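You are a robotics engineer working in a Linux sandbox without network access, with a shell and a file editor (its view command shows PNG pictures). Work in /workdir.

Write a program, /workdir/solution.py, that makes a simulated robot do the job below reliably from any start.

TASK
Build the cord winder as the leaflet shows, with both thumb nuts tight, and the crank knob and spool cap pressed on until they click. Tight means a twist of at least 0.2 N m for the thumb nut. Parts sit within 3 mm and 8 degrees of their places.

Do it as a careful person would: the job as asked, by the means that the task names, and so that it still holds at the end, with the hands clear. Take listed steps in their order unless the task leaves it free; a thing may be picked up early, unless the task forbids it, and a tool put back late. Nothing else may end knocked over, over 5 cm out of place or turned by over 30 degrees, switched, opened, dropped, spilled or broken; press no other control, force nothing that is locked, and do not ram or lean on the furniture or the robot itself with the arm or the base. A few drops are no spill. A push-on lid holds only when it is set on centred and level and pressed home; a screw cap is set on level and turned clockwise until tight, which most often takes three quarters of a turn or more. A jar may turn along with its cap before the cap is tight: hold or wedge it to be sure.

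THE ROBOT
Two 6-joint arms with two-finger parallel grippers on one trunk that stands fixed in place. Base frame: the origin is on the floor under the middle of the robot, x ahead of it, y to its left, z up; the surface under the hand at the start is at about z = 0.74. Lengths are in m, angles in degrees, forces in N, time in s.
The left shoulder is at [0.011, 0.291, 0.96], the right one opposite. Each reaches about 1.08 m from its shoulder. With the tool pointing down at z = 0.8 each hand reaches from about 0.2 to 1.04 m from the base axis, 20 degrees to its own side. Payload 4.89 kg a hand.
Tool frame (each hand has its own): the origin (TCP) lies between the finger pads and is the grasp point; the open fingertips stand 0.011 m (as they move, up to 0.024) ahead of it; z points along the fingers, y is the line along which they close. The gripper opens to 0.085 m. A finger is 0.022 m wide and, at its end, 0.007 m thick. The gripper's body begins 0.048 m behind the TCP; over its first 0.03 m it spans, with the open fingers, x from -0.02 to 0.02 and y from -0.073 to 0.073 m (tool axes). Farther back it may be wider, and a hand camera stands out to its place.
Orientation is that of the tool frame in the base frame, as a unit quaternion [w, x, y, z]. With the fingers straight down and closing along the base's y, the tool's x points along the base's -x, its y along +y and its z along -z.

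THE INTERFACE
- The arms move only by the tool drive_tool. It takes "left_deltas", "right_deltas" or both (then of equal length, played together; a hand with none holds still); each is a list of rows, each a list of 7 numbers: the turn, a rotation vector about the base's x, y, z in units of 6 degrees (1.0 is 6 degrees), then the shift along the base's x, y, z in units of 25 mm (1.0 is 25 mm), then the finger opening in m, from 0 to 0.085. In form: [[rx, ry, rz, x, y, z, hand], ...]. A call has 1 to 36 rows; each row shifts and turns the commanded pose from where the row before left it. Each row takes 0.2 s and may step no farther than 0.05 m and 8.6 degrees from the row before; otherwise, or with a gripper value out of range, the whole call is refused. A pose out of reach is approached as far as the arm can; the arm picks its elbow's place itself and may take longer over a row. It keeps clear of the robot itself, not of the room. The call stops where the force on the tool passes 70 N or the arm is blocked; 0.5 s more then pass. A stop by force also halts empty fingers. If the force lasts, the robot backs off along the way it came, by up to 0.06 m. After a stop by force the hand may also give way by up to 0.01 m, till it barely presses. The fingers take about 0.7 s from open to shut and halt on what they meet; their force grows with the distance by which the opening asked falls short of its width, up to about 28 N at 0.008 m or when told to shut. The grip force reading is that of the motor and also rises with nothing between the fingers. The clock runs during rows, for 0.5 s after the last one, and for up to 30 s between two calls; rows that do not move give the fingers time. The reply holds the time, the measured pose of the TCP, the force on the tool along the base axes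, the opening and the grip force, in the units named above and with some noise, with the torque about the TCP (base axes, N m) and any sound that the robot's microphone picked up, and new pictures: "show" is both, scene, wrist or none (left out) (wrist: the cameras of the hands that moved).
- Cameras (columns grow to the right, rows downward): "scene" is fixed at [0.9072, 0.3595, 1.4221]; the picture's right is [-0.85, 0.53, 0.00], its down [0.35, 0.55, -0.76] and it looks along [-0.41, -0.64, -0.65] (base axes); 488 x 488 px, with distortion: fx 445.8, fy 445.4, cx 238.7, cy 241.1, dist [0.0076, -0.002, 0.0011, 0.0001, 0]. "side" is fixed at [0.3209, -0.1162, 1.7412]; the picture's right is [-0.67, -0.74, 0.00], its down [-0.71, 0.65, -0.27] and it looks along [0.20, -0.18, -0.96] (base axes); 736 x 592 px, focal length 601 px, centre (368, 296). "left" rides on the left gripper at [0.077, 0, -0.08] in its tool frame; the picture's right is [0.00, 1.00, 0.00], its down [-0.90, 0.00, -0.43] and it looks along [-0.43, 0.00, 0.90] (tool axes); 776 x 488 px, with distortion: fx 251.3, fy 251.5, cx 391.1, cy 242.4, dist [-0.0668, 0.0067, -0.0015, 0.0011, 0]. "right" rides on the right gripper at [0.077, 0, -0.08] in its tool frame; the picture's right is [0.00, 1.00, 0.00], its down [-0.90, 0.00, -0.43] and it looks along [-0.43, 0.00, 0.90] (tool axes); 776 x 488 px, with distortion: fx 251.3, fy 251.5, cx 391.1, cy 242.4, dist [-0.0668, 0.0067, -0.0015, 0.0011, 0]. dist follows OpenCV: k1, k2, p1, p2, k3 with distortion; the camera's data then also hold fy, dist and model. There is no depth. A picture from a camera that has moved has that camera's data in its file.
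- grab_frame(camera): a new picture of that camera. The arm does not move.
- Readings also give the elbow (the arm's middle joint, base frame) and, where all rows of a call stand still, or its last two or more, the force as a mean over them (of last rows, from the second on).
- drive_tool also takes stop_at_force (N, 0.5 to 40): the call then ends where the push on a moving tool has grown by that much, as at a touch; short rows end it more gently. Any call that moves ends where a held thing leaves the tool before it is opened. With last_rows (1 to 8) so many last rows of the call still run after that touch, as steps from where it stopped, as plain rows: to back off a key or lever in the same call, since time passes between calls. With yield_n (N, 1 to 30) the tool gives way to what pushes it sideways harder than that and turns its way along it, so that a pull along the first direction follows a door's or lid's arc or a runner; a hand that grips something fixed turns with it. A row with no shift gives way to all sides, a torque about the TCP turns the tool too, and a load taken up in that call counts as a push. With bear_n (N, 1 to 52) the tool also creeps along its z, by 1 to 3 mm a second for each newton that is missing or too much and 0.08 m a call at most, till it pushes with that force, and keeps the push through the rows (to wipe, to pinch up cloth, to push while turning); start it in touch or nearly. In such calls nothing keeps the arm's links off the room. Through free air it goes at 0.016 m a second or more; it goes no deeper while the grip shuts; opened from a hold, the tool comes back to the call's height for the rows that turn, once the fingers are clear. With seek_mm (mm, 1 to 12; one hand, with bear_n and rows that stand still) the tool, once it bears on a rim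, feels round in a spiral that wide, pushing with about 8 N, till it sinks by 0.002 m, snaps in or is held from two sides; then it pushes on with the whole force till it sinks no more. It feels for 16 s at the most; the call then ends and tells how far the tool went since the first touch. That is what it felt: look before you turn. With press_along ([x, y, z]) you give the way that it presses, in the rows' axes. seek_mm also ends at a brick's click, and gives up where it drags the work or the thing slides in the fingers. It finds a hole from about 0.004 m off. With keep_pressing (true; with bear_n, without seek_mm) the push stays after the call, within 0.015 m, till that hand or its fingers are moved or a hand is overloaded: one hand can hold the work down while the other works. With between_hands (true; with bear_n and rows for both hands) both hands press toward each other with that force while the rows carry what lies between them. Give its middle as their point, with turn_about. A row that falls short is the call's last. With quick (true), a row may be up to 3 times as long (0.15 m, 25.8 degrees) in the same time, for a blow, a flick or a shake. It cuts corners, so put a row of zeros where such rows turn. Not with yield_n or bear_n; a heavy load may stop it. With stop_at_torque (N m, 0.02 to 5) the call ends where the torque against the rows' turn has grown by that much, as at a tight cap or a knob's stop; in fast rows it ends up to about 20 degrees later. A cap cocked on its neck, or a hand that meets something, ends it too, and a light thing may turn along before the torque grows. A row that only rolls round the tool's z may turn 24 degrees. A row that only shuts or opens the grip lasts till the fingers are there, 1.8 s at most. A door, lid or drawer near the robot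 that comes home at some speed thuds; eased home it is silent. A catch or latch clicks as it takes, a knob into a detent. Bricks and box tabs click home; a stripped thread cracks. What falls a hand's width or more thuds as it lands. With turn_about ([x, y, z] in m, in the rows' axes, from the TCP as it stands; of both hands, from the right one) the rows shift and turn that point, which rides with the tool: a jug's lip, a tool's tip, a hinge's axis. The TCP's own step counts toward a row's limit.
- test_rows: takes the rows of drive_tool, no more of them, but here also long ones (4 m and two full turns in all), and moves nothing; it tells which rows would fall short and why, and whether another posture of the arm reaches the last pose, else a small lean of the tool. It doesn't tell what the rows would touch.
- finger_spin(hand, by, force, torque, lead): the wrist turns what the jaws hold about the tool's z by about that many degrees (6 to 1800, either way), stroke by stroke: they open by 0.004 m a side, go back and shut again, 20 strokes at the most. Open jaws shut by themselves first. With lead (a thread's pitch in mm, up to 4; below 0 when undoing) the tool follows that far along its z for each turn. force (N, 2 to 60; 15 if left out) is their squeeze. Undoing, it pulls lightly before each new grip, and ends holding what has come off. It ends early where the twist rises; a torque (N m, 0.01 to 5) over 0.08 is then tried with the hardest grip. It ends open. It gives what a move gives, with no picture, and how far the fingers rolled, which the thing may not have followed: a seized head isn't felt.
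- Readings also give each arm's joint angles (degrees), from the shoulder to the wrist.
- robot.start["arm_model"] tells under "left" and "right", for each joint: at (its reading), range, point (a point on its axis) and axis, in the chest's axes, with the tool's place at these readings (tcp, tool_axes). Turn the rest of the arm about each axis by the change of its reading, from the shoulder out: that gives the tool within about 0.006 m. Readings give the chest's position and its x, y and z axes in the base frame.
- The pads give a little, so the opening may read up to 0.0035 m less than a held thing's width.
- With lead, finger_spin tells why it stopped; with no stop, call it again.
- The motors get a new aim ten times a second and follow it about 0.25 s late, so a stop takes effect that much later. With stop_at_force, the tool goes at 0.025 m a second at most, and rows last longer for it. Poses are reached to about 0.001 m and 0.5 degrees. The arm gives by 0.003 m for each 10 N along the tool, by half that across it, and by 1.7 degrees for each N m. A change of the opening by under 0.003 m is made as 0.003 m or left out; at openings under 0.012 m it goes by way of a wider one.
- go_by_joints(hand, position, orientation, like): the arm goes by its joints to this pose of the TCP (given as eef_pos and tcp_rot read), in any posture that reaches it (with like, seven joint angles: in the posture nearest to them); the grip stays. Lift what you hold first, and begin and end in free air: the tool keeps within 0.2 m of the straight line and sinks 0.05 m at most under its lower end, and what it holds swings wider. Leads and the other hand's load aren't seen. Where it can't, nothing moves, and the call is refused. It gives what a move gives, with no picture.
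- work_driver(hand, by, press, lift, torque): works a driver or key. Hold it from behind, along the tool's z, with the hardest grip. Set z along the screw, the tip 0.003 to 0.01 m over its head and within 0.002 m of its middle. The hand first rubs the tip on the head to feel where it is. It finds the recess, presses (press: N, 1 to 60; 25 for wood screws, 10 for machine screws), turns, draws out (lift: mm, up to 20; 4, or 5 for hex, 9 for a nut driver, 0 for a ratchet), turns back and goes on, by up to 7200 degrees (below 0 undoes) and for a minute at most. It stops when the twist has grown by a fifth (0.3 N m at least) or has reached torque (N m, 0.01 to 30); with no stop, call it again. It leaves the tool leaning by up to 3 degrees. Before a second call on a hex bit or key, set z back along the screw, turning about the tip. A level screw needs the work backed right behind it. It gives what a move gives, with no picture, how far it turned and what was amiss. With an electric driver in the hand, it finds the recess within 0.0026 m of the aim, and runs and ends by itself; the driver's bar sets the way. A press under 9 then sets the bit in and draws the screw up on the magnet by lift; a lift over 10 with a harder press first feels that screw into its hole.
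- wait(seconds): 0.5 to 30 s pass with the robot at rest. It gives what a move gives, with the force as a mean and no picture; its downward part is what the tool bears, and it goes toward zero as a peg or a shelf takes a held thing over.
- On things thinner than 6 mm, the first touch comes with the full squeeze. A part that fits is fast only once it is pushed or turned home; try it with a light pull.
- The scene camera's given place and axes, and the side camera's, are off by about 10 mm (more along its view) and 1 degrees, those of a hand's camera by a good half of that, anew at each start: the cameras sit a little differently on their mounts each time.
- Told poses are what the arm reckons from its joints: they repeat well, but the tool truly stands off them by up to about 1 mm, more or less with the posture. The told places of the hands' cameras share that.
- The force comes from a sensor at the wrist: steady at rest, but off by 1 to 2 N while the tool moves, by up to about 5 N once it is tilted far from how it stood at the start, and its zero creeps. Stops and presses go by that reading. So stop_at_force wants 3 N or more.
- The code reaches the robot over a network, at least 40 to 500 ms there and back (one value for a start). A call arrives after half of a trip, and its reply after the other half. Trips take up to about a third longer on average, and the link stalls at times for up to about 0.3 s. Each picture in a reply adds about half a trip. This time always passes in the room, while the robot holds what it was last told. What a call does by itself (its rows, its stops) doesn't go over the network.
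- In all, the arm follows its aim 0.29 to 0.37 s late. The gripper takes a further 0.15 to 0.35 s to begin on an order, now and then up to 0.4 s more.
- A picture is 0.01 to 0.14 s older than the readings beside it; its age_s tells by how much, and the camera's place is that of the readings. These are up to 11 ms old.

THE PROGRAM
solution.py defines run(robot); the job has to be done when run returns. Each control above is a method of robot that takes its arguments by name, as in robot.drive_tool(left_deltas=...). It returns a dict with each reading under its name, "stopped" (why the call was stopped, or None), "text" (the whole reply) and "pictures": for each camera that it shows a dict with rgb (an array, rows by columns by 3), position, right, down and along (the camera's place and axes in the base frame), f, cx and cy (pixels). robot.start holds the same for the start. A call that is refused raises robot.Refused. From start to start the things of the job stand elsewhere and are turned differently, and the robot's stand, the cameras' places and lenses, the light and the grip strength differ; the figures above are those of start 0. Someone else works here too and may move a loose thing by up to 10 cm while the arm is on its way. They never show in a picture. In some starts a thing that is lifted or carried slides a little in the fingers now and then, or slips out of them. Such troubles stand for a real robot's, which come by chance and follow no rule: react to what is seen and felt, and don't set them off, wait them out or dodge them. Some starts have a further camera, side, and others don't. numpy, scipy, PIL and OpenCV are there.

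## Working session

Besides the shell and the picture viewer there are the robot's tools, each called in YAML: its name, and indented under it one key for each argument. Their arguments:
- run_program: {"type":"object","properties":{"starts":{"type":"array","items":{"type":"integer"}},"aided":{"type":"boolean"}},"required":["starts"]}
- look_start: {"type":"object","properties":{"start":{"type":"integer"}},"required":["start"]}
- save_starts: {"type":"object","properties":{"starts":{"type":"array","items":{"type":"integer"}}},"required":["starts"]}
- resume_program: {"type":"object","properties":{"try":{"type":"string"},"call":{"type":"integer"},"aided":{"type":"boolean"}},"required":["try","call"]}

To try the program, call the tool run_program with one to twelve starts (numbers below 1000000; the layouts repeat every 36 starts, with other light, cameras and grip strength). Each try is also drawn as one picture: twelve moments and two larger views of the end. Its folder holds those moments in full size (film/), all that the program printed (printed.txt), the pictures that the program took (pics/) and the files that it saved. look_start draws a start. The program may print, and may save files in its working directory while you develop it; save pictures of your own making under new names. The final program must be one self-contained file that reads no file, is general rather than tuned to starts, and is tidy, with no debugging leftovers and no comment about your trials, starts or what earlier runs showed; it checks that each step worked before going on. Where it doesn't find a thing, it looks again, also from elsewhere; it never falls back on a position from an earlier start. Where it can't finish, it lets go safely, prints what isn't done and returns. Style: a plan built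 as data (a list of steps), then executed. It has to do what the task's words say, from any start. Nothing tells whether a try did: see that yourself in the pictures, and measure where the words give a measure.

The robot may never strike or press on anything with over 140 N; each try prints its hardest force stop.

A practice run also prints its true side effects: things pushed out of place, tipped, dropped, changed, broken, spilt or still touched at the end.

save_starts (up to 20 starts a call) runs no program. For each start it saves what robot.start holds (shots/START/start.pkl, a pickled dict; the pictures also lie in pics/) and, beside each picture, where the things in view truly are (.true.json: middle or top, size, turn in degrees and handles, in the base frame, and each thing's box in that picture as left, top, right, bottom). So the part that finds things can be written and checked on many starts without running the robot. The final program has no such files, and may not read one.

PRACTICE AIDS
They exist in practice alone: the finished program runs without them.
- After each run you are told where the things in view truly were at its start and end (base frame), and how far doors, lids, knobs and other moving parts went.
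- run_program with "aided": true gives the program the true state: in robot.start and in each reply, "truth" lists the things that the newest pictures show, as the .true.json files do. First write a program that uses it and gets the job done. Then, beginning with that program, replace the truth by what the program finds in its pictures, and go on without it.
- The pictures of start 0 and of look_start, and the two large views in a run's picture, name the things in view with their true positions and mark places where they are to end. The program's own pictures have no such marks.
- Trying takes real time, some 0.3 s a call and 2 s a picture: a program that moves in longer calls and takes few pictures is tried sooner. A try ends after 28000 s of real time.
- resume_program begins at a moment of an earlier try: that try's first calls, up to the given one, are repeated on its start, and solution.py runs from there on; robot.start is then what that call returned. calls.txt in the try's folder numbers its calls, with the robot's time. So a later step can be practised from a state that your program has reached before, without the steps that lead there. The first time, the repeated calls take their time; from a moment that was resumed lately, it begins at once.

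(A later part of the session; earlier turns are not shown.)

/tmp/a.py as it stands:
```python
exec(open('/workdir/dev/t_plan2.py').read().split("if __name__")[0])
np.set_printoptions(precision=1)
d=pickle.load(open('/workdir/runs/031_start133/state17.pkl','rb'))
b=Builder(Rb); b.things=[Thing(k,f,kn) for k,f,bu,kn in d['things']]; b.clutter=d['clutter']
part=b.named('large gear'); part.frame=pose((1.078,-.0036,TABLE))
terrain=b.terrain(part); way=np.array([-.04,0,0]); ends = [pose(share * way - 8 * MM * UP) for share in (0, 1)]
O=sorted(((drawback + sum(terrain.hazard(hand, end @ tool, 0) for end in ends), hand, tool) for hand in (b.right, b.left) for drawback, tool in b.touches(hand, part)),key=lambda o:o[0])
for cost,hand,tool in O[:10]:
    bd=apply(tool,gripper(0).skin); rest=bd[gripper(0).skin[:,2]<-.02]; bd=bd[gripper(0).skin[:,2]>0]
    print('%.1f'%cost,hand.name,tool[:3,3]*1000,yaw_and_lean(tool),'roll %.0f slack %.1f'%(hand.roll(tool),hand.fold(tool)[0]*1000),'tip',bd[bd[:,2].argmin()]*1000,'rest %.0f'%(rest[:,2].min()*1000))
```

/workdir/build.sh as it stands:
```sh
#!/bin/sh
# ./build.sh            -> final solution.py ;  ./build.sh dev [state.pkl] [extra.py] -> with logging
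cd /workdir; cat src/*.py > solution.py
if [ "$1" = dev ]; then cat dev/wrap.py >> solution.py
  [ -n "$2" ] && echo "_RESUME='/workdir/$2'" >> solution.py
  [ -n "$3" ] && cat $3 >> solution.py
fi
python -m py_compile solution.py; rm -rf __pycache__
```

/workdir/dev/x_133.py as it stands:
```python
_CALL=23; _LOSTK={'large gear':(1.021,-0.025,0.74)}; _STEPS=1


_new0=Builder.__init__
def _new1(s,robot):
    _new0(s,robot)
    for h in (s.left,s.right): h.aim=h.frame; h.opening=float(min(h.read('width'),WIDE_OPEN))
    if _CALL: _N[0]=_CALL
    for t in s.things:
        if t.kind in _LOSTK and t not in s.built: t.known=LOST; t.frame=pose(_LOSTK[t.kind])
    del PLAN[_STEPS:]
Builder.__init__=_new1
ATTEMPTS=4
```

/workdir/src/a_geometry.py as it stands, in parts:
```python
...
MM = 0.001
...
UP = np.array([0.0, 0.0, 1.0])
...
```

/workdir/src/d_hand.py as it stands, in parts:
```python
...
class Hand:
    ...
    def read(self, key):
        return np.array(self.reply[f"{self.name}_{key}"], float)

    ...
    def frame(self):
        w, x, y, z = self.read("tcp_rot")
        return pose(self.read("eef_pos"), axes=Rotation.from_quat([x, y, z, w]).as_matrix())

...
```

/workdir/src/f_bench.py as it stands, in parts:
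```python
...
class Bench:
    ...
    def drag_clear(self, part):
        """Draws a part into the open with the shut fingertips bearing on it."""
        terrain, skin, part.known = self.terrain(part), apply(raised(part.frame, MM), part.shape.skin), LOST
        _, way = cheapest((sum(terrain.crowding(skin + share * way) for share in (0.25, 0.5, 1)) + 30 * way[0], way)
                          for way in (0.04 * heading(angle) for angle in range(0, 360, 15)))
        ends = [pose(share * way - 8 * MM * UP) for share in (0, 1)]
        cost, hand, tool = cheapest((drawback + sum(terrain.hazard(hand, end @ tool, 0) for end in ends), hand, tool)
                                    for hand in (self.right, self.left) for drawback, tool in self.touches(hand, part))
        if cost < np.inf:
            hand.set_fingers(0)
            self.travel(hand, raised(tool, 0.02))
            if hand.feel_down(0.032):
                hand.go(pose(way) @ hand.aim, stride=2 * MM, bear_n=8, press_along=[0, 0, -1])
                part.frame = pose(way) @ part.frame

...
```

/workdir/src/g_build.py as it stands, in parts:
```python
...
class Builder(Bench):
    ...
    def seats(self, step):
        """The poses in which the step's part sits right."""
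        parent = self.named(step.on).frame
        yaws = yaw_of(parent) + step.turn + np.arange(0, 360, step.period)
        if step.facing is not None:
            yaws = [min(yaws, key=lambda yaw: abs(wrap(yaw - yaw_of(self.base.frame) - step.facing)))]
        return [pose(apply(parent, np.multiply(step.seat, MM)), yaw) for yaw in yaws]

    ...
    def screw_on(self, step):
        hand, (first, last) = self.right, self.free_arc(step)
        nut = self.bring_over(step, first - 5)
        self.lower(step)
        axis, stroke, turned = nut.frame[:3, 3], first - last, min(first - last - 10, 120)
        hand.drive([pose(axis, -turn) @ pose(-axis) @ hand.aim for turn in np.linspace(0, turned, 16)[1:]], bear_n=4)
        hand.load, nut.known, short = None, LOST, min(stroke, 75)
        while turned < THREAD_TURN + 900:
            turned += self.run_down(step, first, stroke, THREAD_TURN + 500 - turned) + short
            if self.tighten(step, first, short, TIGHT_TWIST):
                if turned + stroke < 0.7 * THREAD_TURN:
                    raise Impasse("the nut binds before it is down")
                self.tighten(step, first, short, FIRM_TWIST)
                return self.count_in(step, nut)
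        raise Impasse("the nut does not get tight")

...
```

```bash
cd /workdir; python - <<'E'
p='/workdir/src/f_bench.py'; s=open(p).read()
s=s.replace("share * way - 8 * MM * UP","share * way - 5 * MM * UP")
open(p,'w').write(s)
p='/workdir/src/g_build.py'; s=open(p).read()
s=s.replace("axis, stroke, turned = nut.frame[:3, 3], first - last, min(first - last - 10, 120)","axis, stroke, turned = self.seats(step)[0][:3, 3], first - last, min(first - last - 10, 120)")
open(p,'w').write(s)
E
sed -i 's/8 \* MM \* UP/5 * MM * UP/' /tmp/a.py; python /tmp/a.py | head -5; ./build.sh dev runs/031_start133/state17.pkl dev/x_133.py
```

```text
20.8 left [1046.7    9.9  778.2] (-59.999999999999986, array([-21.1, -50.8,   0. ])) roll -46 slack 5.0 tip [1057.7    6.1  753.8] rest 750
21.6 left [1047.8   12.   778. ] (14.999999999999996, array([-21.1, -50.8,   0. ])) roll 29 slack 4.8 tip [1058.2    6.8  753.6] rest 750
22.3 left [1047.    10.2  778.3] (119.99999999999999, array([-21.1, -50.8,   0. ])) roll 134 slack 4.9 tip [1058.     6.4  754. ] rest 761
22.6 left [1047.8   12.7  777.9] (135.0, array([-21.1, -50.8,   0. ])) roll 149 slack 5.1 tip [1057.6    5.7  753.8] rest 766
22.7 left [1047.8   12.   778. ] (-165.00000000000003, array([-21.1, -50.8,   0. ])) roll -151 slack 4.8 tip [1058.2    6.8  753.6] rest 761
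```

resume_program:
  try: "031_start133"
  call: 23
  aided: true

```text
start 133: the program ran to its end; ended at 366 s after 57 calls; force stops 0; side effects: none; picture: runs/035_start133/film.png
truly, at the start (base frame, m): winder base middle [0.857, -0.245, 0.764], turned -92.0 degrees; large gear middle [1.021, -0.025, 0.758], turned 166.0 degrees; idler gear middle [0.9, 0.058, 0.745], turned 149.0 degrees; spindle gear middle [0.808, -0.049, 0.778], turned -131.0 degrees; gear bridge middle [0.73, -0.147, 0.745], turned -97.0 degrees; crank middle [0.647, -0.439, 0.755], turned 12.0 degrees; empty spool middle [0.686, -0.309, 0.76], turned 119.0 degrees; cord guide middle [0.806, -0.599, 0.766], turned -34.0 degrees; thumb nut middle [0.975, 0.158, 0.747], turned -23.0 degrees; thumb nut middle [0.861, -0.035, 0.747], turned -4.0 degrees; crank knob middle [0.75, -0.299, 0.754], turned -118.0 degrees; spool cap middle [0.94, -0.263, 0.747], turned 53.0 degrees; blue lock plunger middle [0.775, 0.345, 0.756], turned -108.0 degrees; green lock plunger middle [0.755, 0.415, 0.756], turned -84.0 degrees
truly, at the end (base frame, m): winder base middle [0.857, -0.245, 0.764], turned -92.0 degrees; large gear middle [0.858, -0.197, 0.774], turned 144.0 degrees; idler gear middle [0.9, 0.058, 0.745], turned 149.0 degrees; spindle gear middle [0.808, -0.049, 0.778], turned -131.0 degrees; gear bridge middle [0.73, -0.147, 0.745], turned -97.0 degrees; crank middle [0.647, -0.439, 0.755], turned 12.0 degrees; empty spool middle [0.686, -0.309, 0.76], turned 119.0 degrees; cord guide middle [0.806, -0.599, 0.766], turned -34.0 degrees; thumb nut middle [0.975, 0.158, 0.747], turned -23.0 degrees; thumb nut middle [0.861, -0.035, 0.747], turned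 -4.0 degrees; crank knob middle [0.75, -0.299, 0.754], turned -118.0 degrees; spool cap middle [0.94, -0.263, 0.747], turned 53.0 degrees; mug middle [0.08, -0.75, 0.907], turned 110.0 degrees
#39 Setback: the fingers could not get round the large gear.
#78 The cord winder is built.
```

```bash
cd /workdir; cut -c1-220 runs/035_start133/dev.log
```

```text
#23 t0 STEP put_on large gear cpu 0 rss 85
#29 t132    drive_ right {'stop_at_force': 6} [868.7 -20.7 835.8] F [ 0.3  0.6 -0.4] w85.1   
#31 t139    drive_ right {'stop_at_force': 6} [886.  -56.3 818.9] F [ 0.4  0.2 -0.2] w85.1   
#33 t146    drive_ right {'stop_at_force': 6} [908.2 -88.1 824.4] F [ 0.4  1.1 -0.4] w85.1   
#33 t146  examined large gear [1078.   -2.  746.] -> [1077.9   -3.6  758.2] lean 0 agr 0.55 true[-0.9 -0.4 -0.2] tilt 0
#37 t186    drive_ left {'stop_at_force': 6} [1046.2    8.8  800.5] F [-1.7 -0.1  0.4] w0.0   
#38 t191    drive_ left {'stop_at_force': 4} [1045.8    9.2  773.4] F [-2.  -0.2  1.4] w0.0  stopped in row 17 (left hand): force 
#39 t196    drive_ left {'bear_n': 8, 'press_along': [0, 0, -1]} [1006.6    8.6  773.4] F [ 0.9 -0.5  7. ] w0.0   
#39 t196 PRINT Setback: the fingers could not get round the large gear.
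#44 t217  base [-0.2  0.   0. ] 0.62
#49 t237    drive_ right {'stop_at_force': 6} [907.3 -78.1 824.5] F [ 0.   0.5 -0.5] w85.1   
#51 t245    drive_ right {'stop_at_force': 6} [883.6 -46.1 819.1] F [0.5 0.8 0.3] w85.1   
#53 t252    drive_ right {'stop_at_force': 6} [866.5 -11.3 818.5] F [ 0.2  1.  -0.7] w85.1   
#53 t252  examined large gear [1038.   -2.  746.] -> [1038.4   -4.3  758.2] lean 0 agr 0.51 true[-0.4  0.3 -0.2] tilt 0
#53 t252  grasp large gear left drawback 22 lean 50 roll 153
#55 t287  recognise large gear  [ 3.2 -0.1 -0. ] 0.67
#55 t287  grasp large gear left drawback 20 lean 45 roll 153
#57 t294    drive_ left {'stop_at_force': 6} [1028.3    2.4  827. ] F [-2.8  0.5  0.9] w41.6   
#57 t294  recognise large gear  [ 0.4 -0.4  0.2] 0.67
#58 t298    drive_ left {'stop_at_force': 6} [1028.     2.4  776.2] F [-2.3  0.4  1. ] w41.6   
#59 t300  held large gear w18.1 [-0.5  0.3  0.4  0.  -0.2 -0.3] 0.53
#60 t306  hold True [-0.   0.1  0.   0.   0.   0.3] 0.47
#62 t310    drive_ left {'stop_at_force': 3} [733.3  76.1 776.6] F [-2.7  0.8  1.8] w18.1  stopped in row 9 (left hand): force 
#64 t314  put down large gear [740.4  70.1 758.3] lean 0 known 1
#64 t314  grasp large gear right drawback 0 lean 0 roll 4
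#66 t326  recognise large gear  [ -2.7   1.1 124.1] 0.54
#66 t326  grasp large gear right drawback 0 lean 0 roll -52
#68 t333    drive_ right {'stop_at_force': 6} [742.7  69.8 825. ] F [-0.1  1.1 -0.4] w42.0   
#68 t333  recognise large gear  [-0.2  0.3 -0. ] 0.56
#69 t338    drive_ right {'stop_at_force': 6} [742.8  69.7 775.6] F [ 0.2  0.9 -1.1] w42.0   
#70 t339  held large gear w17.3 [ 0.1  0.4 -0.3  0.1 -0.   0.3] 0.50
#71 t346  base [-0.3 -0.7 -0.1] 0.70
#71 t346  hold True [-0.2 -0.  -0.   0.   0.  -0. ] 0.50
#72 t348  base [-0.  -0.5 -0.1] 0.72
#72 t348  hold True [ 0.1  0.   0.   0.   0.  -0.2] 0.54
#74 t353    drive_ right {'stop_at_force': 4} [ 858.5 -197.1  791.1] F [0.6 0.3 0.7] w17.3  stopped in row 15 (right hand): force 
#75 t355    drive_ right {'bear_n': 4} [ 858.5 -197.1  791.1] F [-0.5  0.   4.2] w17.3   
#75 t355  lowered [-0.6  0.2 -0.2 -0.2  0.1 -0.1]
#78 t360  base [-0.3 -0.4 -0.1] 0.71
#78 t360  confirmed  large gear 0.64 [-0.2  0.7  1.9] yaw 0.2
#78 t360 PRINT The cord winder is built.
#80 t366 END cpu 59
```

```bash
cd /workdir && ./build.sh && wc -l solution.py && awk 'length>120' solution.py | wc -l && cat solution.py | head -520
```

```text
1871 solution.py
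0
"""Builds the cord winder as its leaflet shows.

The hand cameras find each part by fitting a model of its edges to the pictures. PLAN, at the end of this file, lists
the leaflet's steps; each is checked by touch, sound or sight, and tried again after a setback.
"""
import contextlib
import functools
import itertools
import re
from typing import NamedTuple

import cv2
import numpy as np
from scipy import ndimage
from scipy.spatial import ConvexHull
from scipy.spatial.transform import Rotation

MM = 0.001
TABLE = 0.74
UP = np.array([0.0, 0.0, 1.0])


def cheapest(options):
    """The option whose first entry, its cost, is the least."""
    return min(options, key=lambda option: option[0], default=(np.inf, None))


def likeliest(fits):
    """The fit whose first entry, its merit, is the greatest."""
    return max(fits, key=lambda entry: entry[0], default=(0, None))


# ---------------------------------------------------------------- poses

def pose(place=(0, 0, 0), yaw=0.0, axes=None):
    """A 4x4 pose from a place and either a turn about z (degrees) or a matrix of axes."""
    out = np.eye(4)
    out[:3, :3] = Rotation.from_euler("z", yaw, degrees=True).as_matrix() if axes is None else axes
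    out[:3, 3] = place
    return out


def inverse(frame):
    return np.linalg.inv(frame)


def apply(frame, points):
    return np.asarray(points, float) @ frame[:3, :3].T + frame[:3, 3]


def nudged(frame, step):
    """The pose shifted by step[:3] and turned about its own origin by the rotation vector step[3:]."""
    return pose(frame[:3, 3] + step[:3], axes=cv2.Rodrigues(np.asarray(step[3:], float))[0] @ frame[:3, :3])


def yaw_of(frame):
    return float(np.degrees(np.arctan2(frame[1, 0], frame[0, 0])))


def lean_of(frame):
    return float(np.degrees(np.arccos(np.clip(frame[2, 2], -1, 1))))


def wrap(angle, period=360.0):
    return (angle + period / 2) % period - period / 2


def heading(degrees):
    return np.array([np.cos(np.radians(degrees)), np.sin(np.radians(degrees)), 0.0])


def unit(vectors):
    return vectors / np.maximum(np.linalg.norm(vectors, axis=-1, keepdims=True), 1e-12)


def turn_between(start, end):
    """The rotation vector of the least turn that takes one direction into another."""
    axis = np.cross(start, end)
    return unit(axis) * np.arctan2(np.linalg.norm(axis), start @ end)


def raised(frame, height):
    return pose(height * UP) @ frame


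# ---------------------------------------------------------------- shapes (drawn in mm)

def ring(radius, z, x=0.0, y=0.0, sides=36, phase=0.0):
    angles = np.radians(phase) + np.arange(sides) * 2 * np.pi / sides
    return np.c_[x + radius * np.cos(angles), y + radius * np.sin(angles), np.full(sides, float(z))]


def lathe(profile, x=0.0, y=0.0, sides=36):
    """A convex turned solid, as its rings, from (radius, height) pairs."""
    return np.array([ring(radius, z, x, y, sides) for radius, z in profile])


def block(profile, x=0.0, y=0.0):
    """A convex solid of rectangular section from (length, width, height) triples."""
    corners = np.array([[1, -1], [1, 1], [-1, 1], [-1, -1]]) / 2
    return np.array([np.c_[corners * [length, width] + [x, y], np.full(4, float(z))]
                     for length, width, z in profile])


def teeth(count, root, tip, thick, height):
    """The pointed teeth of a gear, the first along x."""
    outline = np.array([[root - 0.5, -thick / 2], [tip, -0.25], [tip, 0.25], [root - 0.5, thick / 2]])
    tooth = np.array([np.c_[outline, np.full(4, float(z))] for z in (0, height)])
    return [apply(pose(yaw=360 * k / count), tooth) for k in range(count)]


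OUTLINE, CREASES, GLINTS = range(3)


class Shape:
    """Convex solids, dull or shiny, and the rims of holes in them, with points sampled along all edges."""

    def __init__(self, solids, holes=(), spacing=1.5, shiny=()):
        self.solids = [np.asarray(solid) * MM for solid in [*solids, *shiny]]
        self.holes = [np.asarray(hole) * MM for hole in holes]
        edges, planes = [], []
        for rings in self.solids:
            after = np.roll(rings, -1, axis=1)
            walls = unit(np.cross(after[:-1] - rings[:-1], rings[1:] - rings[:-1]))
            axis = unit(np.cross(rings[0, 1] - rings[0, 0], rings[0, 2] - rings[0, 1]))
            lid = np.tile(axis, (1, rings.shape[1], 1))
            faces = np.concatenate([-lid, walls, lid])
            glints, rounded = len(planes) >= len(solids), rings.shape[1] > 8
            edges.append((rings, after, faces[:-1], faces[1:], glints, glints))
            edges.append((rings[:-1], rings[1:], walls, np.roll(walls, 1, axis=1), glints or rounded, glints))
            normals = np.vstack([walls.reshape(-1, 3), -axis, axis])
            anchors = np.vstack([rings[:-1].reshape(-1, 3), rings[0, 0], rings[-1, 0]])
            planes.append(np.c_[normals, (normals * anchors).sum(1)])
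        for rim in self.holes:
            facing = np.tile(unit(np.cross(rim[1] - rim[0], rim[2] - rim[1])), (len(rim), 1))
            edges.append((rim, np.roll(rim, -1, axis=0), facing, -facing, False, False))
        start, end, first, second = (np.vstack([edge[k].reshape(-1, 3) for edge in edges]) for k in range(4))
        smooth, glints = (np.concatenate([np.full(edge[0].size // 3, edge[k]) for edge in edges]) for k in (4, 5))
        length = np.linalg.norm(end - start, axis=1)
        counts = np.maximum(1, np.round(length / (spacing * MM))).astype(int)
        owner = np.repeat(np.arange(len(counts)), counts)
        share = np.concatenate([(np.arange(count) + 0.5) / count for count in counts])
        self.points = start[owner] + share[:, None] * (end - start)[owner]
        self.tangents = unit(end - start)[owner]
        self.stretch = (length / counts)[owner]
        self.first, self.second, self.smooth, self.glints = first[owner], second[owner], smooth[owner], glints[owner]
        self.on_rim = owner >= len(counts) - sum(len(rim) for rim in self.holes)
        self.planes = np.vstack(planes).astype(np.float32)
        self.groups = np.cumsum([0] + [len(group) for group in planes[:-1]])
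        self.corners = np.vstack([solid.reshape(-1, 3) for solid in self.solids])
        self.middle = (self.corners.min(0) + self.corners.max(0)) / 2
        self.radius = np.linalg.norm(self.corners - self.middle, axis=1).max()

    def skin(self):
        """Points about 3 mm apart on all faces."""
        faces = []
        for rings in self.solids:
            lids = np.broadcast_to(rings.mean(1, keepdims=True), rings.shape)
            mesh = np.concatenate([lids[:1], rings, lids[-1:]])
            mesh = np.concatenate([mesh, mesh[:, :1]], axis=1)
            for band in (mesh[k:k + 2] for k in range(len(mesh) - 1)):
                splits = [np.ceil(np.linalg.norm(np.diff(band, axis=k), axis=2).max() / (3 * MM)) for k in (0, 1)]
                counts = np.multiply(splits, np.subtract(band.shape[:2], 1)) + 1
                faces.append(ndimage.zoom(band, (*counts / band.shape[:2], 1), order=1, mode="nearest").reshape(-1, 3))
        points = np.vstack(faces)
        return points[np.unique(np.round(points / (2 * MM)), axis=0, return_index=True)[1]]

    def bulk(self):
        """The corners of each solid that is neither a tooth nor a pin, and the centre of their mass."""
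        solids = [solid.reshape(-1, 3) for solid in self.solids]
        solids = [solid for solid in solids if ConvexHull(solid).volume > (8 * MM) ** 3]
        volumes = [ConvexHull(solid).volume for solid in solids]
        return solids, np.average([solid.mean(0) for solid in solids], 0, volumes)

    def rests(self):
        """The planes on which it lies at rest: outward normal and offset."""
        planes, centre = ConvexHull(self.corners).equations, self.bulk[1]
        feet = centre - (planes @ np.r_[centre, 1])[:, None] * planes[:, :3]
        return planes[(feet @ planes[:, :3].T + planes[:, 3]).max(1) < 0.01 * MM]

    def hides(self, points, eye, grown=-0.15 * MM):
        """Which points the solids hide from the eye; both are given in the shape's frame."""
        normals, offsets = self.planes[:, :3], self.planes[:, 3] + grown
        room = offsets - points.astype(np.float32) @ normals.T
        slope = (eye - points).astype(np.float32) @ normals.T
        reach = room / np.where(np.abs(slope) < 1e-9, 1e-9, slope)
        enters = np.maximum.reduceat(np.where(slope <= -1e-9, reach, 0), self.groups, axis=1)
        leaves = np.minimum.reduceat(np.where(slope > -1e-9, reach, 1), self.groups, axis=1)
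        return (np.maximum(enters, 0) < np.minimum(leaves, 1)).any(1)

    def seen_from(self, eye, detail):
        """The indices of the edge points that show from the eye: outline and rims, then creases, then what is shiny."""
        first = ((eye - self.points) * self.first).sum(1) > 0
        second = ((eye - self.points) * self.second).sum(1) > 0
        shown = np.where(self.on_rim, first, (first ^ second) | ((detail >= CREASES) & first & ~self.smooth))
        index = np.flatnonzero(shown & ((detail >= GLINTS) | ~self.glints))
        return index[~self.hides(self.points[index], eye)]

    def distance(self, points):
        """How far each point lies outside the solids, at the least."""
        beyond = points.astype(np.float32) @ self.planes[:, :3].T - self.planes[:, 3]
        return np.maximum.reduceat(beyond, self.groups, axis=1).min(1)


def hexagon(flats, z):
    return ring(flats / np.sqrt(3), z, sides=6)


def bore(rim, height=None):
    """The rims of a hole that goes up from the underside, and through if the part's height is given."""
    return [rim[::-1]] + ([] if height is None else [rim + height * UP])


def slab(outline, half_width):
    """A convex outline in the y-z plane, drawn out along x."""
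    return np.array([np.c_[np.full(len(outline), x), outline] for x in (-half_width, half_width)])


GEAR_AXES = {"large gear": -47.0, "idler gear": -0.4, "spindle gear": 32.1}
STUDS = (-111.0, 77.0)
TAB = 115.0
CRANK_ARM = 36.0

SHAPES = {
    "base": Shape(
        [block([(268.8, 89.2, 3), (268.8, 89.2, 13.5)]), block([(6, 12, 13.5), (6, 12, 28.5), (4, 10, 30)], TAB)]
        + [lathe([(8, 13.5), (8, 15.3)], x) for x in GEAR_AXES.values()]
        + [lathe([(3.9, 15.3), (3.9, top - 2), (2.5, top)], x, sides=24)
           for x, top in zip(GEAR_AXES.values(), (34.2, 26.6, 34.2))]
        + [lathe([(8.8, 13.5), (8.8, 27)], x) for x in STUDS]
        + [lathe([(3, 27), (3, 47.6), (1.8, 49.1)], x, sides=24) for x in STUDS], spacing=2),
    "large gear": Shape(
        [lathe([(23.7, 0), (23.7, 10.1)], sides=52), lathe([(8.8, 10.1), (8.8, 22.5)]),
         [hexagon(12, 22.5), hexagon(12, 33.3), hexagon(8.1, 36.5)]] + teeth(26, 23.7, 27.8, 2.2, 10.1),
        bore(ring(4.2, 0, sides=24)), 2),
    "idler gear": Shape(
        [lathe([(17.7, 0), (17.7, 10)], sides=40)] + teeth(20, 17.7, 21.8, 2.0, 10),
        bore(ring(4.2, 0, sides=24), 10), 2),
    "spindle gear": Shape(
        [lathe([(9.6, 0), (9.6, 10)]), lathe([(8, 10), (8, 22.5)]),
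         [hexagon(10, 22.5), hexagon(10, 61.6), hexagon(6, 64.3)],
         lathe([(3, 64.3), (3, 74), (2, 75.5)], sides=24)] + teeth(12, 9.6, 13.8, 1.6, 10),
        bore(ring(4.2, 0, sides=24)), 2),
    "bridge": Shape(
        [block([(215.9, 31.7, 0), (215.9, 31.7, 10)])],
        [rim for radius, x in ((3.5, -94), (9.7, -30), (8.7, 49.1), (3.5, 94))
         for rim in bore(ring(radius, 0, x), 10)], 2),
    "thumb nut": Shape(
        [lathe([(12.7, 4), (12.7, 14), (12.1, 15.1)]), lathe([(8, 0), (8, 4)])], bore(ring(3.1, 0, sides=24), 15.1)),
    "crank": Shape(
        [lathe([(11.9, 0), (11.9, 14.1)]), lathe([(8.9, 0), (8.9, 14.1)], CRANK_ARM),
         block([(22, 13.9, 1.4), (22, 13.9, 11.5)], 20),
         lathe([(3, 14.1), (3, 28.7), (1.8, 30.2)], CRANK_ARM, sides=24)],
        bore(hexagon(14.4, 0), 14.1)),
    "crank knob": Shape([lathe([(9.3, 0), (9.3, 24.1), (6.1, 28.2)])], bore(ring(3.2, 0, sides=24))),
    "spool": Shape(
        [lathe([(22.9, 0), (22.9, 3.1)], sides=48), lathe([(10.9, 3.1), (10.9, 37.1)]),
         lathe([(22.9, 37.1), (22.9, 40.2)], sides=48)], bore(hexagon(12.3, 0), 40.2)),
    "spool cap": Shape([lathe([(11.85, 0), (11.85, 11.8), (9.1, 15.1)])], bore(ring(3.2, 0, sides=24))),
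    "cord guide": Shape(
        [block([(17.7, 23.7, 0), (17.7, 23.7, 22.6)])], bore(block([(7, 13, 0)])[0]), spacing=1,
        shiny=[lathe([(2, 22.6), (2, 37)], sides=8), slab(ring(7.8, 0, y=43.9, sides=12)[:, :2], 1.4)]),
    "leaflet": Shape([slab([(-96, 0), (95, 0), (58, 265), (55, 265)], 210)], spacing=6),
}


def fingertip(opening):
    """How far the fingertips stand ahead of the tool's origin; they swing on an arc."""
    return 0.0238 - 0.057 + np.sqrt(0.057 ** 2 - (opening / 2 - 0.006) ** 2)


@functools.cache
def gripper(opening_mm):
    """The gripper with its camera, in the tool frame."""
    half, tip = opening_mm / 2, fingertip(opening_mm * MM) / MM
    finger = [([(half, tip - 37.5), (half + 7.5, tip - 37.5), (half + 7.5, tip), (half, tip)], 11),
              ([(half + 7.5, tip - 38), (half + 15, tip - 38), (half + 15, tip - 5), (half + 7.5, tip - 5)], 8),
              ([(1, -88), (max(half + 38, 73), tip - 101), (half + 38, tip - 46), (half + 15, tip - 38),
                (half + 1, tip - 38)], 17)]
    solids = [apply(pose(yaw=turn), slab(outline, width)) for outline, width in finger for turn in (0, 180)]
    solids += [block([(40, 90, -100), (40, 90, -80), (40, 50, -50)]), lathe([(42, -290), (42, -100)], sides=12),
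               block([(28, 40, -127), (28, 40, -85)], -44), block([(40, 30, -122), (40, 30, -86)], 87)]
    return Shape(solids, spacing=6)


LOST, ROUGHLY, CLOSELY = range(3)


class Thing:
    """Something on the table, in the hand or on the winder, its pose, and how well that is known."""

    def __init__(self, kind, frame, known=ROUGHLY):
        self.kind, self.frame, self.shape, self.known = kind, frame, SHAPES[kind], known

    @property
    def middle(self):
        return apply(self.frame, self.shape.middle)

    @property
    def centre(self):
        return apply(self.frame, self.shape.bulk[1])

    @property
    def foot(self):
        return apply(self.frame, self.shape.corners)[:, 2].min()

    def turned(self, turn):
        """Its like, turned about its centre by a rotation vector."""
        return Thing(self.kind, nudged(pose(self.centre), np.r_[0, 0, 0, turn]) @ pose(-self.centre) @ self.frame)

    def settled(self):
        """Its like, at rest on the table in the nearest pose in which it can rest."""
        downs = self.shape.rests[:, :3] @ self.frame[:3, :3].T
        like = self.turned(turn_between(downs[downs[:, 2].argmin()], -UP))
        return Thing(self.kind, raised(like.frame, TABLE - like.foot))

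    def at_rest(self, tolerance=2 * MM):
        return np.linalg.norm(apply(self.frame - self.settled().frame, self.shape.corners), axis=1).max() < tolerance

    def stands(self):
        """Whether it is known to stand upright on the table."""
        return self.known != LOST and lean_of(self.frame) < 0.5 and abs(self.frame[2, 3] - TABLE) < 0.5 * MM


# ---------------------------------------------------------------- pictures

CAMERA_IN_TOOL = pose((0.0765, 0, -0.0802), axes=np.array([[0, -0.9026, -0.4305], [1, 0, 0], [0, -0.4305, 0.9026]]))
MOUNT_SPREAD = np.r_[[6 * MM] * 3, [np.radians(0.7)] * 3]
WOOD = (4.85, 0.23, 0.35)
# The tone of each paint against the table (see View.tone), and how far it scatters.
PAINTS = {
    "wood": ((0, 0, 0), (0.35, 0.035, 0.055)),
    "green": ((-0.5, -0.45, -0.11), (0.35, 0.11, 0.07)),
    "white": ((0.2, -0.165, -0.27), (0.35, 0.05, 0.06)),
    "grey": ((-0.35, -0.13, -0.24), (0.27, 0.06, 0.08)),
    "black": ((-1.2, -0.07, -0.16), (0.3, 0.08, 0.15)),
    "yellow": ((-0.3, 0.06, 0.8), (0.45, 0.08, 0.3)),
    "orange": ((-0.7, 0.48, 0.55), (0.35, 0.1, 0.3)),
    "red": ((-0.8, 0.85, -0.02), (0.35, 0.18, 0.15)),
    "blue": ((-0.55, -0.57, -0.85), (0.4, 0.16, 0.14)),
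}


def spread(shift_mm=(0, 0, 0), turn_degrees=(0, 0, 0)):
    return np.r_[np.multiply(shift_mm, MM), np.radians(turn_degrees)]


ON_TABLE = spread((10, 10, 0), (0, 0, 15))
NEAR_BY = spread((2, 2, 0), (0, 0, 3))
ANYHOW = spread((6, 6, 6), (12, 12, 12))
NARROW, WIDE = (2, 1.5), (6, 4, 2.5, 1.5)


class Mount:
    """How a hand's camera sits off its told place, as a step in the camera's own frame."""

    def __init__(self):
        self.step = np.zeros(6)
        self.doubt = 8 * MM


class View:
    """A picture of a hand's camera, with the geometry to look things up in it."""

    def __init__(self, picture, mount, opening):
        self.image = cv2.GaussianBlur(picture["rgb"].astype(np.float32), (0, 0), 0.6)
        self.matrix = np.array([[picture["f"], 0, picture["cx"]],
                                [0, picture.get("fy", picture["f"]), picture["cy"]], [0, 0, 1]])
        self.distortion = np.array(picture.get("dist", np.zeros(5)), float)
        left, _, right = np.linalg.svd(np.c_[picture["right"], picture["down"], picture["along"]])
        self.told = pose(picture["position"], axes=left @ right)
        self.tool = self.told @ inverse(CAMERA_IN_TOOL)
        self.mount, self.gripper = mount, gripper(round(opening / MM))

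    @property
    def camera(self):
        return self.told @ nudged(np.eye(4), self.mount.step)

    def project(self, points):
        """Pixels of points; what lies far outside the lens's field lands outside the picture."""
        local = apply(inverse(self.camera), points)
        x, y = (local[..., k] / np.maximum(local[..., 2], 1e-3) for k in (0, 1))
        k1, k2, p1, p2, k3 = self.distortion
        square = np.minimum(x * x + y * y, 5.0)
        radial = 1 + square * (k1 + square * (k2 + square * k3))
        x, y = np.clip(x, -3, 3), np.clip(y, -3, 3)
        bent = np.stack([x * radial + 2 * p1 * x * y + p2 * (square + 2 * x * x),
                         y * radial + 2 * p2 * x * y + p1 * (square + 2 * y * y)], axis=-1)
        return bent * np.diag(self.matrix)[:2] + self.matrix[:2, 2]

    def on_plane(self, pixels, height):
        """Where the rays through these pixels meet a level plane."""
        flat = cv2.undistortPointsIter(np.asarray(pixels, float).reshape(-1, 1, 2), self.matrix, self.distortion,
                                       None, None, (cv2.TERM_CRITERIA_COUNT, 20, 0))[:, 0]
        camera = self.camera
        rays = np.c_[flat, np.ones(len(flat))] @ camera[:3, :3].T
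        return camera[:3, 3] + rays * ((height - camera[2, 3]) / np.minimum(rays[:, 2:], -0.05))

    def shows(self, points, blockers=(), border=6):
        """Which points lie in the picture and behind neither the fingers nor the blockers."""
        pixels = self.project(points)
        shown = ((pixels > border) & (pixels < np.array(self.image.shape[1::-1]) - border)).all(1)
        eye = self.camera[:3, 3]
        covers = [(self.gripper, self.tool, self.mount.doubt)] + [(thing.shape, thing.frame, MM) for thing in blockers]
        for shape, frame, margin in covers:
            back = inverse(frame)
            local, local_eye = apply(back, points), apply(back, eye)
            aside = np.linalg.norm(np.cross(unit(local - local_eye), shape.middle - local_eye), axis=1)
            index = np.flatnonzero(shown & (aside < shape.radius + margin))
            if len(index):
                near_eye = local[index] + 0.8 * (local_eye - local[index])
                shown[index] = ~shape.hides(local[index], near_eye if shape is self.gripper else local_eye, margin)
        return shown

    def tone(self):
        """Each pixel's brightness, red over green and green over blue, as logarithms and relative to the table."""
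        tone = cv2.transform(np.log(self.image + 4), np.array([[1 / 3, 1 / 3, 1 / 3], [1, -1, 0], [0, 1, -1]]))
        some, table = tone[::6, ::6].reshape(-1, 3), np.array(WOOD)
        for window in (0.15, 0.1, 0.06):
            alike = (np.linalg.norm(some[:, 1:] - table[1:], axis=1) < window) & (some[:, 0] > table[0] - 0.6)
            table = np.median(some[alike], axis=0) if alike.sum() > 50 else table
        return tone - table.astype(np.float32)

    def painted(self, paint):
        """How likely each pixel shows this paint, and not the table or some other one."""
        own, table = (cv2.transform(cv2.transform(self.tone, np.c_[np.eye(3), np.negative(middle)]) ** 2,
                                    np.power([scatter], -2.0)) for middle, scatter in (PAINTS[paint], PAINTS["wood"]))
        rival = 10 if paint == "wood" else np.minimum(table + 3, 10)
        return 1 / (1 + np.exp(np.minimum((own - rival) / 2, 30)))

    def clear(self, blockers=()):
        """A mask of the pixels in which neither the fingers nor the blockers hide the table."""
        height, width = self.image.shape[:2]
        pixels = np.stack(np.meshgrid(np.arange(3.5, width, 8), np.arange(3.5, height, 8)), axis=-1)
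        shown = self.shows(self.on_plane(pixels, TABLE), blockers).reshape(pixels.shape[:2])
        return cv2.resize(shown.astype(np.float32), (width, height))

    def sample(self, pixels, layer=None, method=cv2.INTER_LINEAR):
        pixels = np.asarray(pixels, np.float32)
        return cv2.remap(self.image if layer is None else layer, pixels[..., 0], pixels[..., 1], method,
                         borderMode=cv2.BORDER_REPLICATE)


class Edges:
    """A thing's edges as one view should show them, matched with the nearest edges in the picture."""

    def __init__(self, view, thing, blockers=(), detail=CREASES):
        shape, frame = thing.shape, thing.frame
        index = shape.seen_from(apply(inverse(frame), view.camera[:3, 3]), detail)
        points = apply(frame, shape.points[index])
        shown = view.shows(points, [other for other in blockers if other is not thing])
        self.view, self.points, index = view, points[shown], index[shown]
        self.share = shown.sum() / max(len(shown), 1)
        self.pixels = view.project(self.points)
        along = (view.project(self.points + 1e-4 * shape.tangents[index] @ frame[:3, :3].T) - self.pixels) / 1e-4
        self.length = np.linalg.norm(along, axis=1) * shape.stretch[index]
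        self.along = unit(along)
        self.across = self.along[:, ::-1] * [1, -1]

    def match(self, reach):
        """Finds each point's gap (pixels) to an edge within reach, and how clear that edge is (0 to 1)."""
        steps = np.arange(-reach - 1, reach + 1.01, 0.25)
        lines = self.pixels[:, None] + steps[:, None] * self.across[:, None]
        profile = np.mean([self.view.sample(lines + shift * self.along[:, None], method=cv2.INTER_CUBIC)
                           for shift in (-0.8, 0, 0.8)], axis=0)
        slope = np.linalg.norm(profile[:, 4:] - profile[:, :-4], axis=2)
        before, here, after = slope[:, :-2], slope[:, 1:-1], slope[:, 2:]
        merit = (here >= np.maximum(before, after)) * here * np.exp(-0.5 * (steps[3:-3] / reach) ** 2)
        best = np.arange(len(merit)), merit.argmax(1)
        before, here, after = before[best], here[best], after[best]
        vertex = np.clip(0.5 * (before - after) / np.minimum(before - 2 * here + after, -1e-6), -1, 1)
        self.gap = steps[3:-3][best[1]] + 0.25 * vertex
        self.clarity = (merit[best] > 0) * here ** 2 / (here ** 2 + 12.0 ** 2)
        return self

    def slopes(self, frame):
        """How the points move across their edges (pixels) with a small step of the thing in this frame."""
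        pull = np.stack([((self.view.project(self.points + 1e-4 * axis) - self.pixels) * self.across).sum(1) / 1e-4
                         for axis in np.eye(3)], axis=1)
        return np.c_[pull @ frame[:3, :3], np.cross(self.points - frame[:3, 3], pull) @ frame[:3, :3]]


def matched(views, thing, reach, blockers, detail=None):
    """A thing's edges in each view. Creases lie close together, so unless told only a short reach matches them."""
    detail = detail if detail is not None else CREASES if reach < 3 else OUTLINE
    found = [Edges(view, thing, blockers, detail) for view in views]
    return [edges.match(reach) for edges in found if len(edges.points) >= 8]


def robust_step(slopes, matches, reach, offset, spreads):
    """The step that closes most gaps, drawn towards the starting guess, from which it stands off by offset."""
    gaps = np.concatenate([edges.gap for edges in matches])
    trust = np.concatenate([edges.clarity * np.minimum(edges.length, 3) for edges in matches])
    scaled = slopes * spreads
    drawn = offset / np.where(spreads > 0, spreads, np.inf)
    step = np.zeros(len(spreads))
    for scale in np.geomspace(1.5, 0.4, 6) * reach:
        weights = trust / (1 + ((gaps - scaled @ step) / scale) ** 2) ** 2
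        step = np.linalg.solve(scaled.T @ (scaled * weights[:, None]) + np.eye(len(step)),
                               scaled.T @ (weights * gaps) - drawn)
    return step * spreads


def fit(thing, views, blockers, spreads=ON_TABLE, reaches=NARROW, riders=()):
    """Moves a thing, together with its riders, onto their edges in the pictures."""
    starts, about, total = {each: each.frame for each in (thing, *riders)}, pose(thing.middle), np.zeros(6)
    for reach in reaches:
        matches = [edges for each in starts for edges in matched(views, each, reach, blockers)]
        if not matches:
            return
        moved = about @ pose(total[:3])
        total += robust_step(np.vstack([edges.slopes(moved) for edges in matches]), matches, reach, total, spreads)
        for each, start in starts.items():
            each.frame = about @ nudged(np.eye(4), total) @ inverse(about) @ start
```

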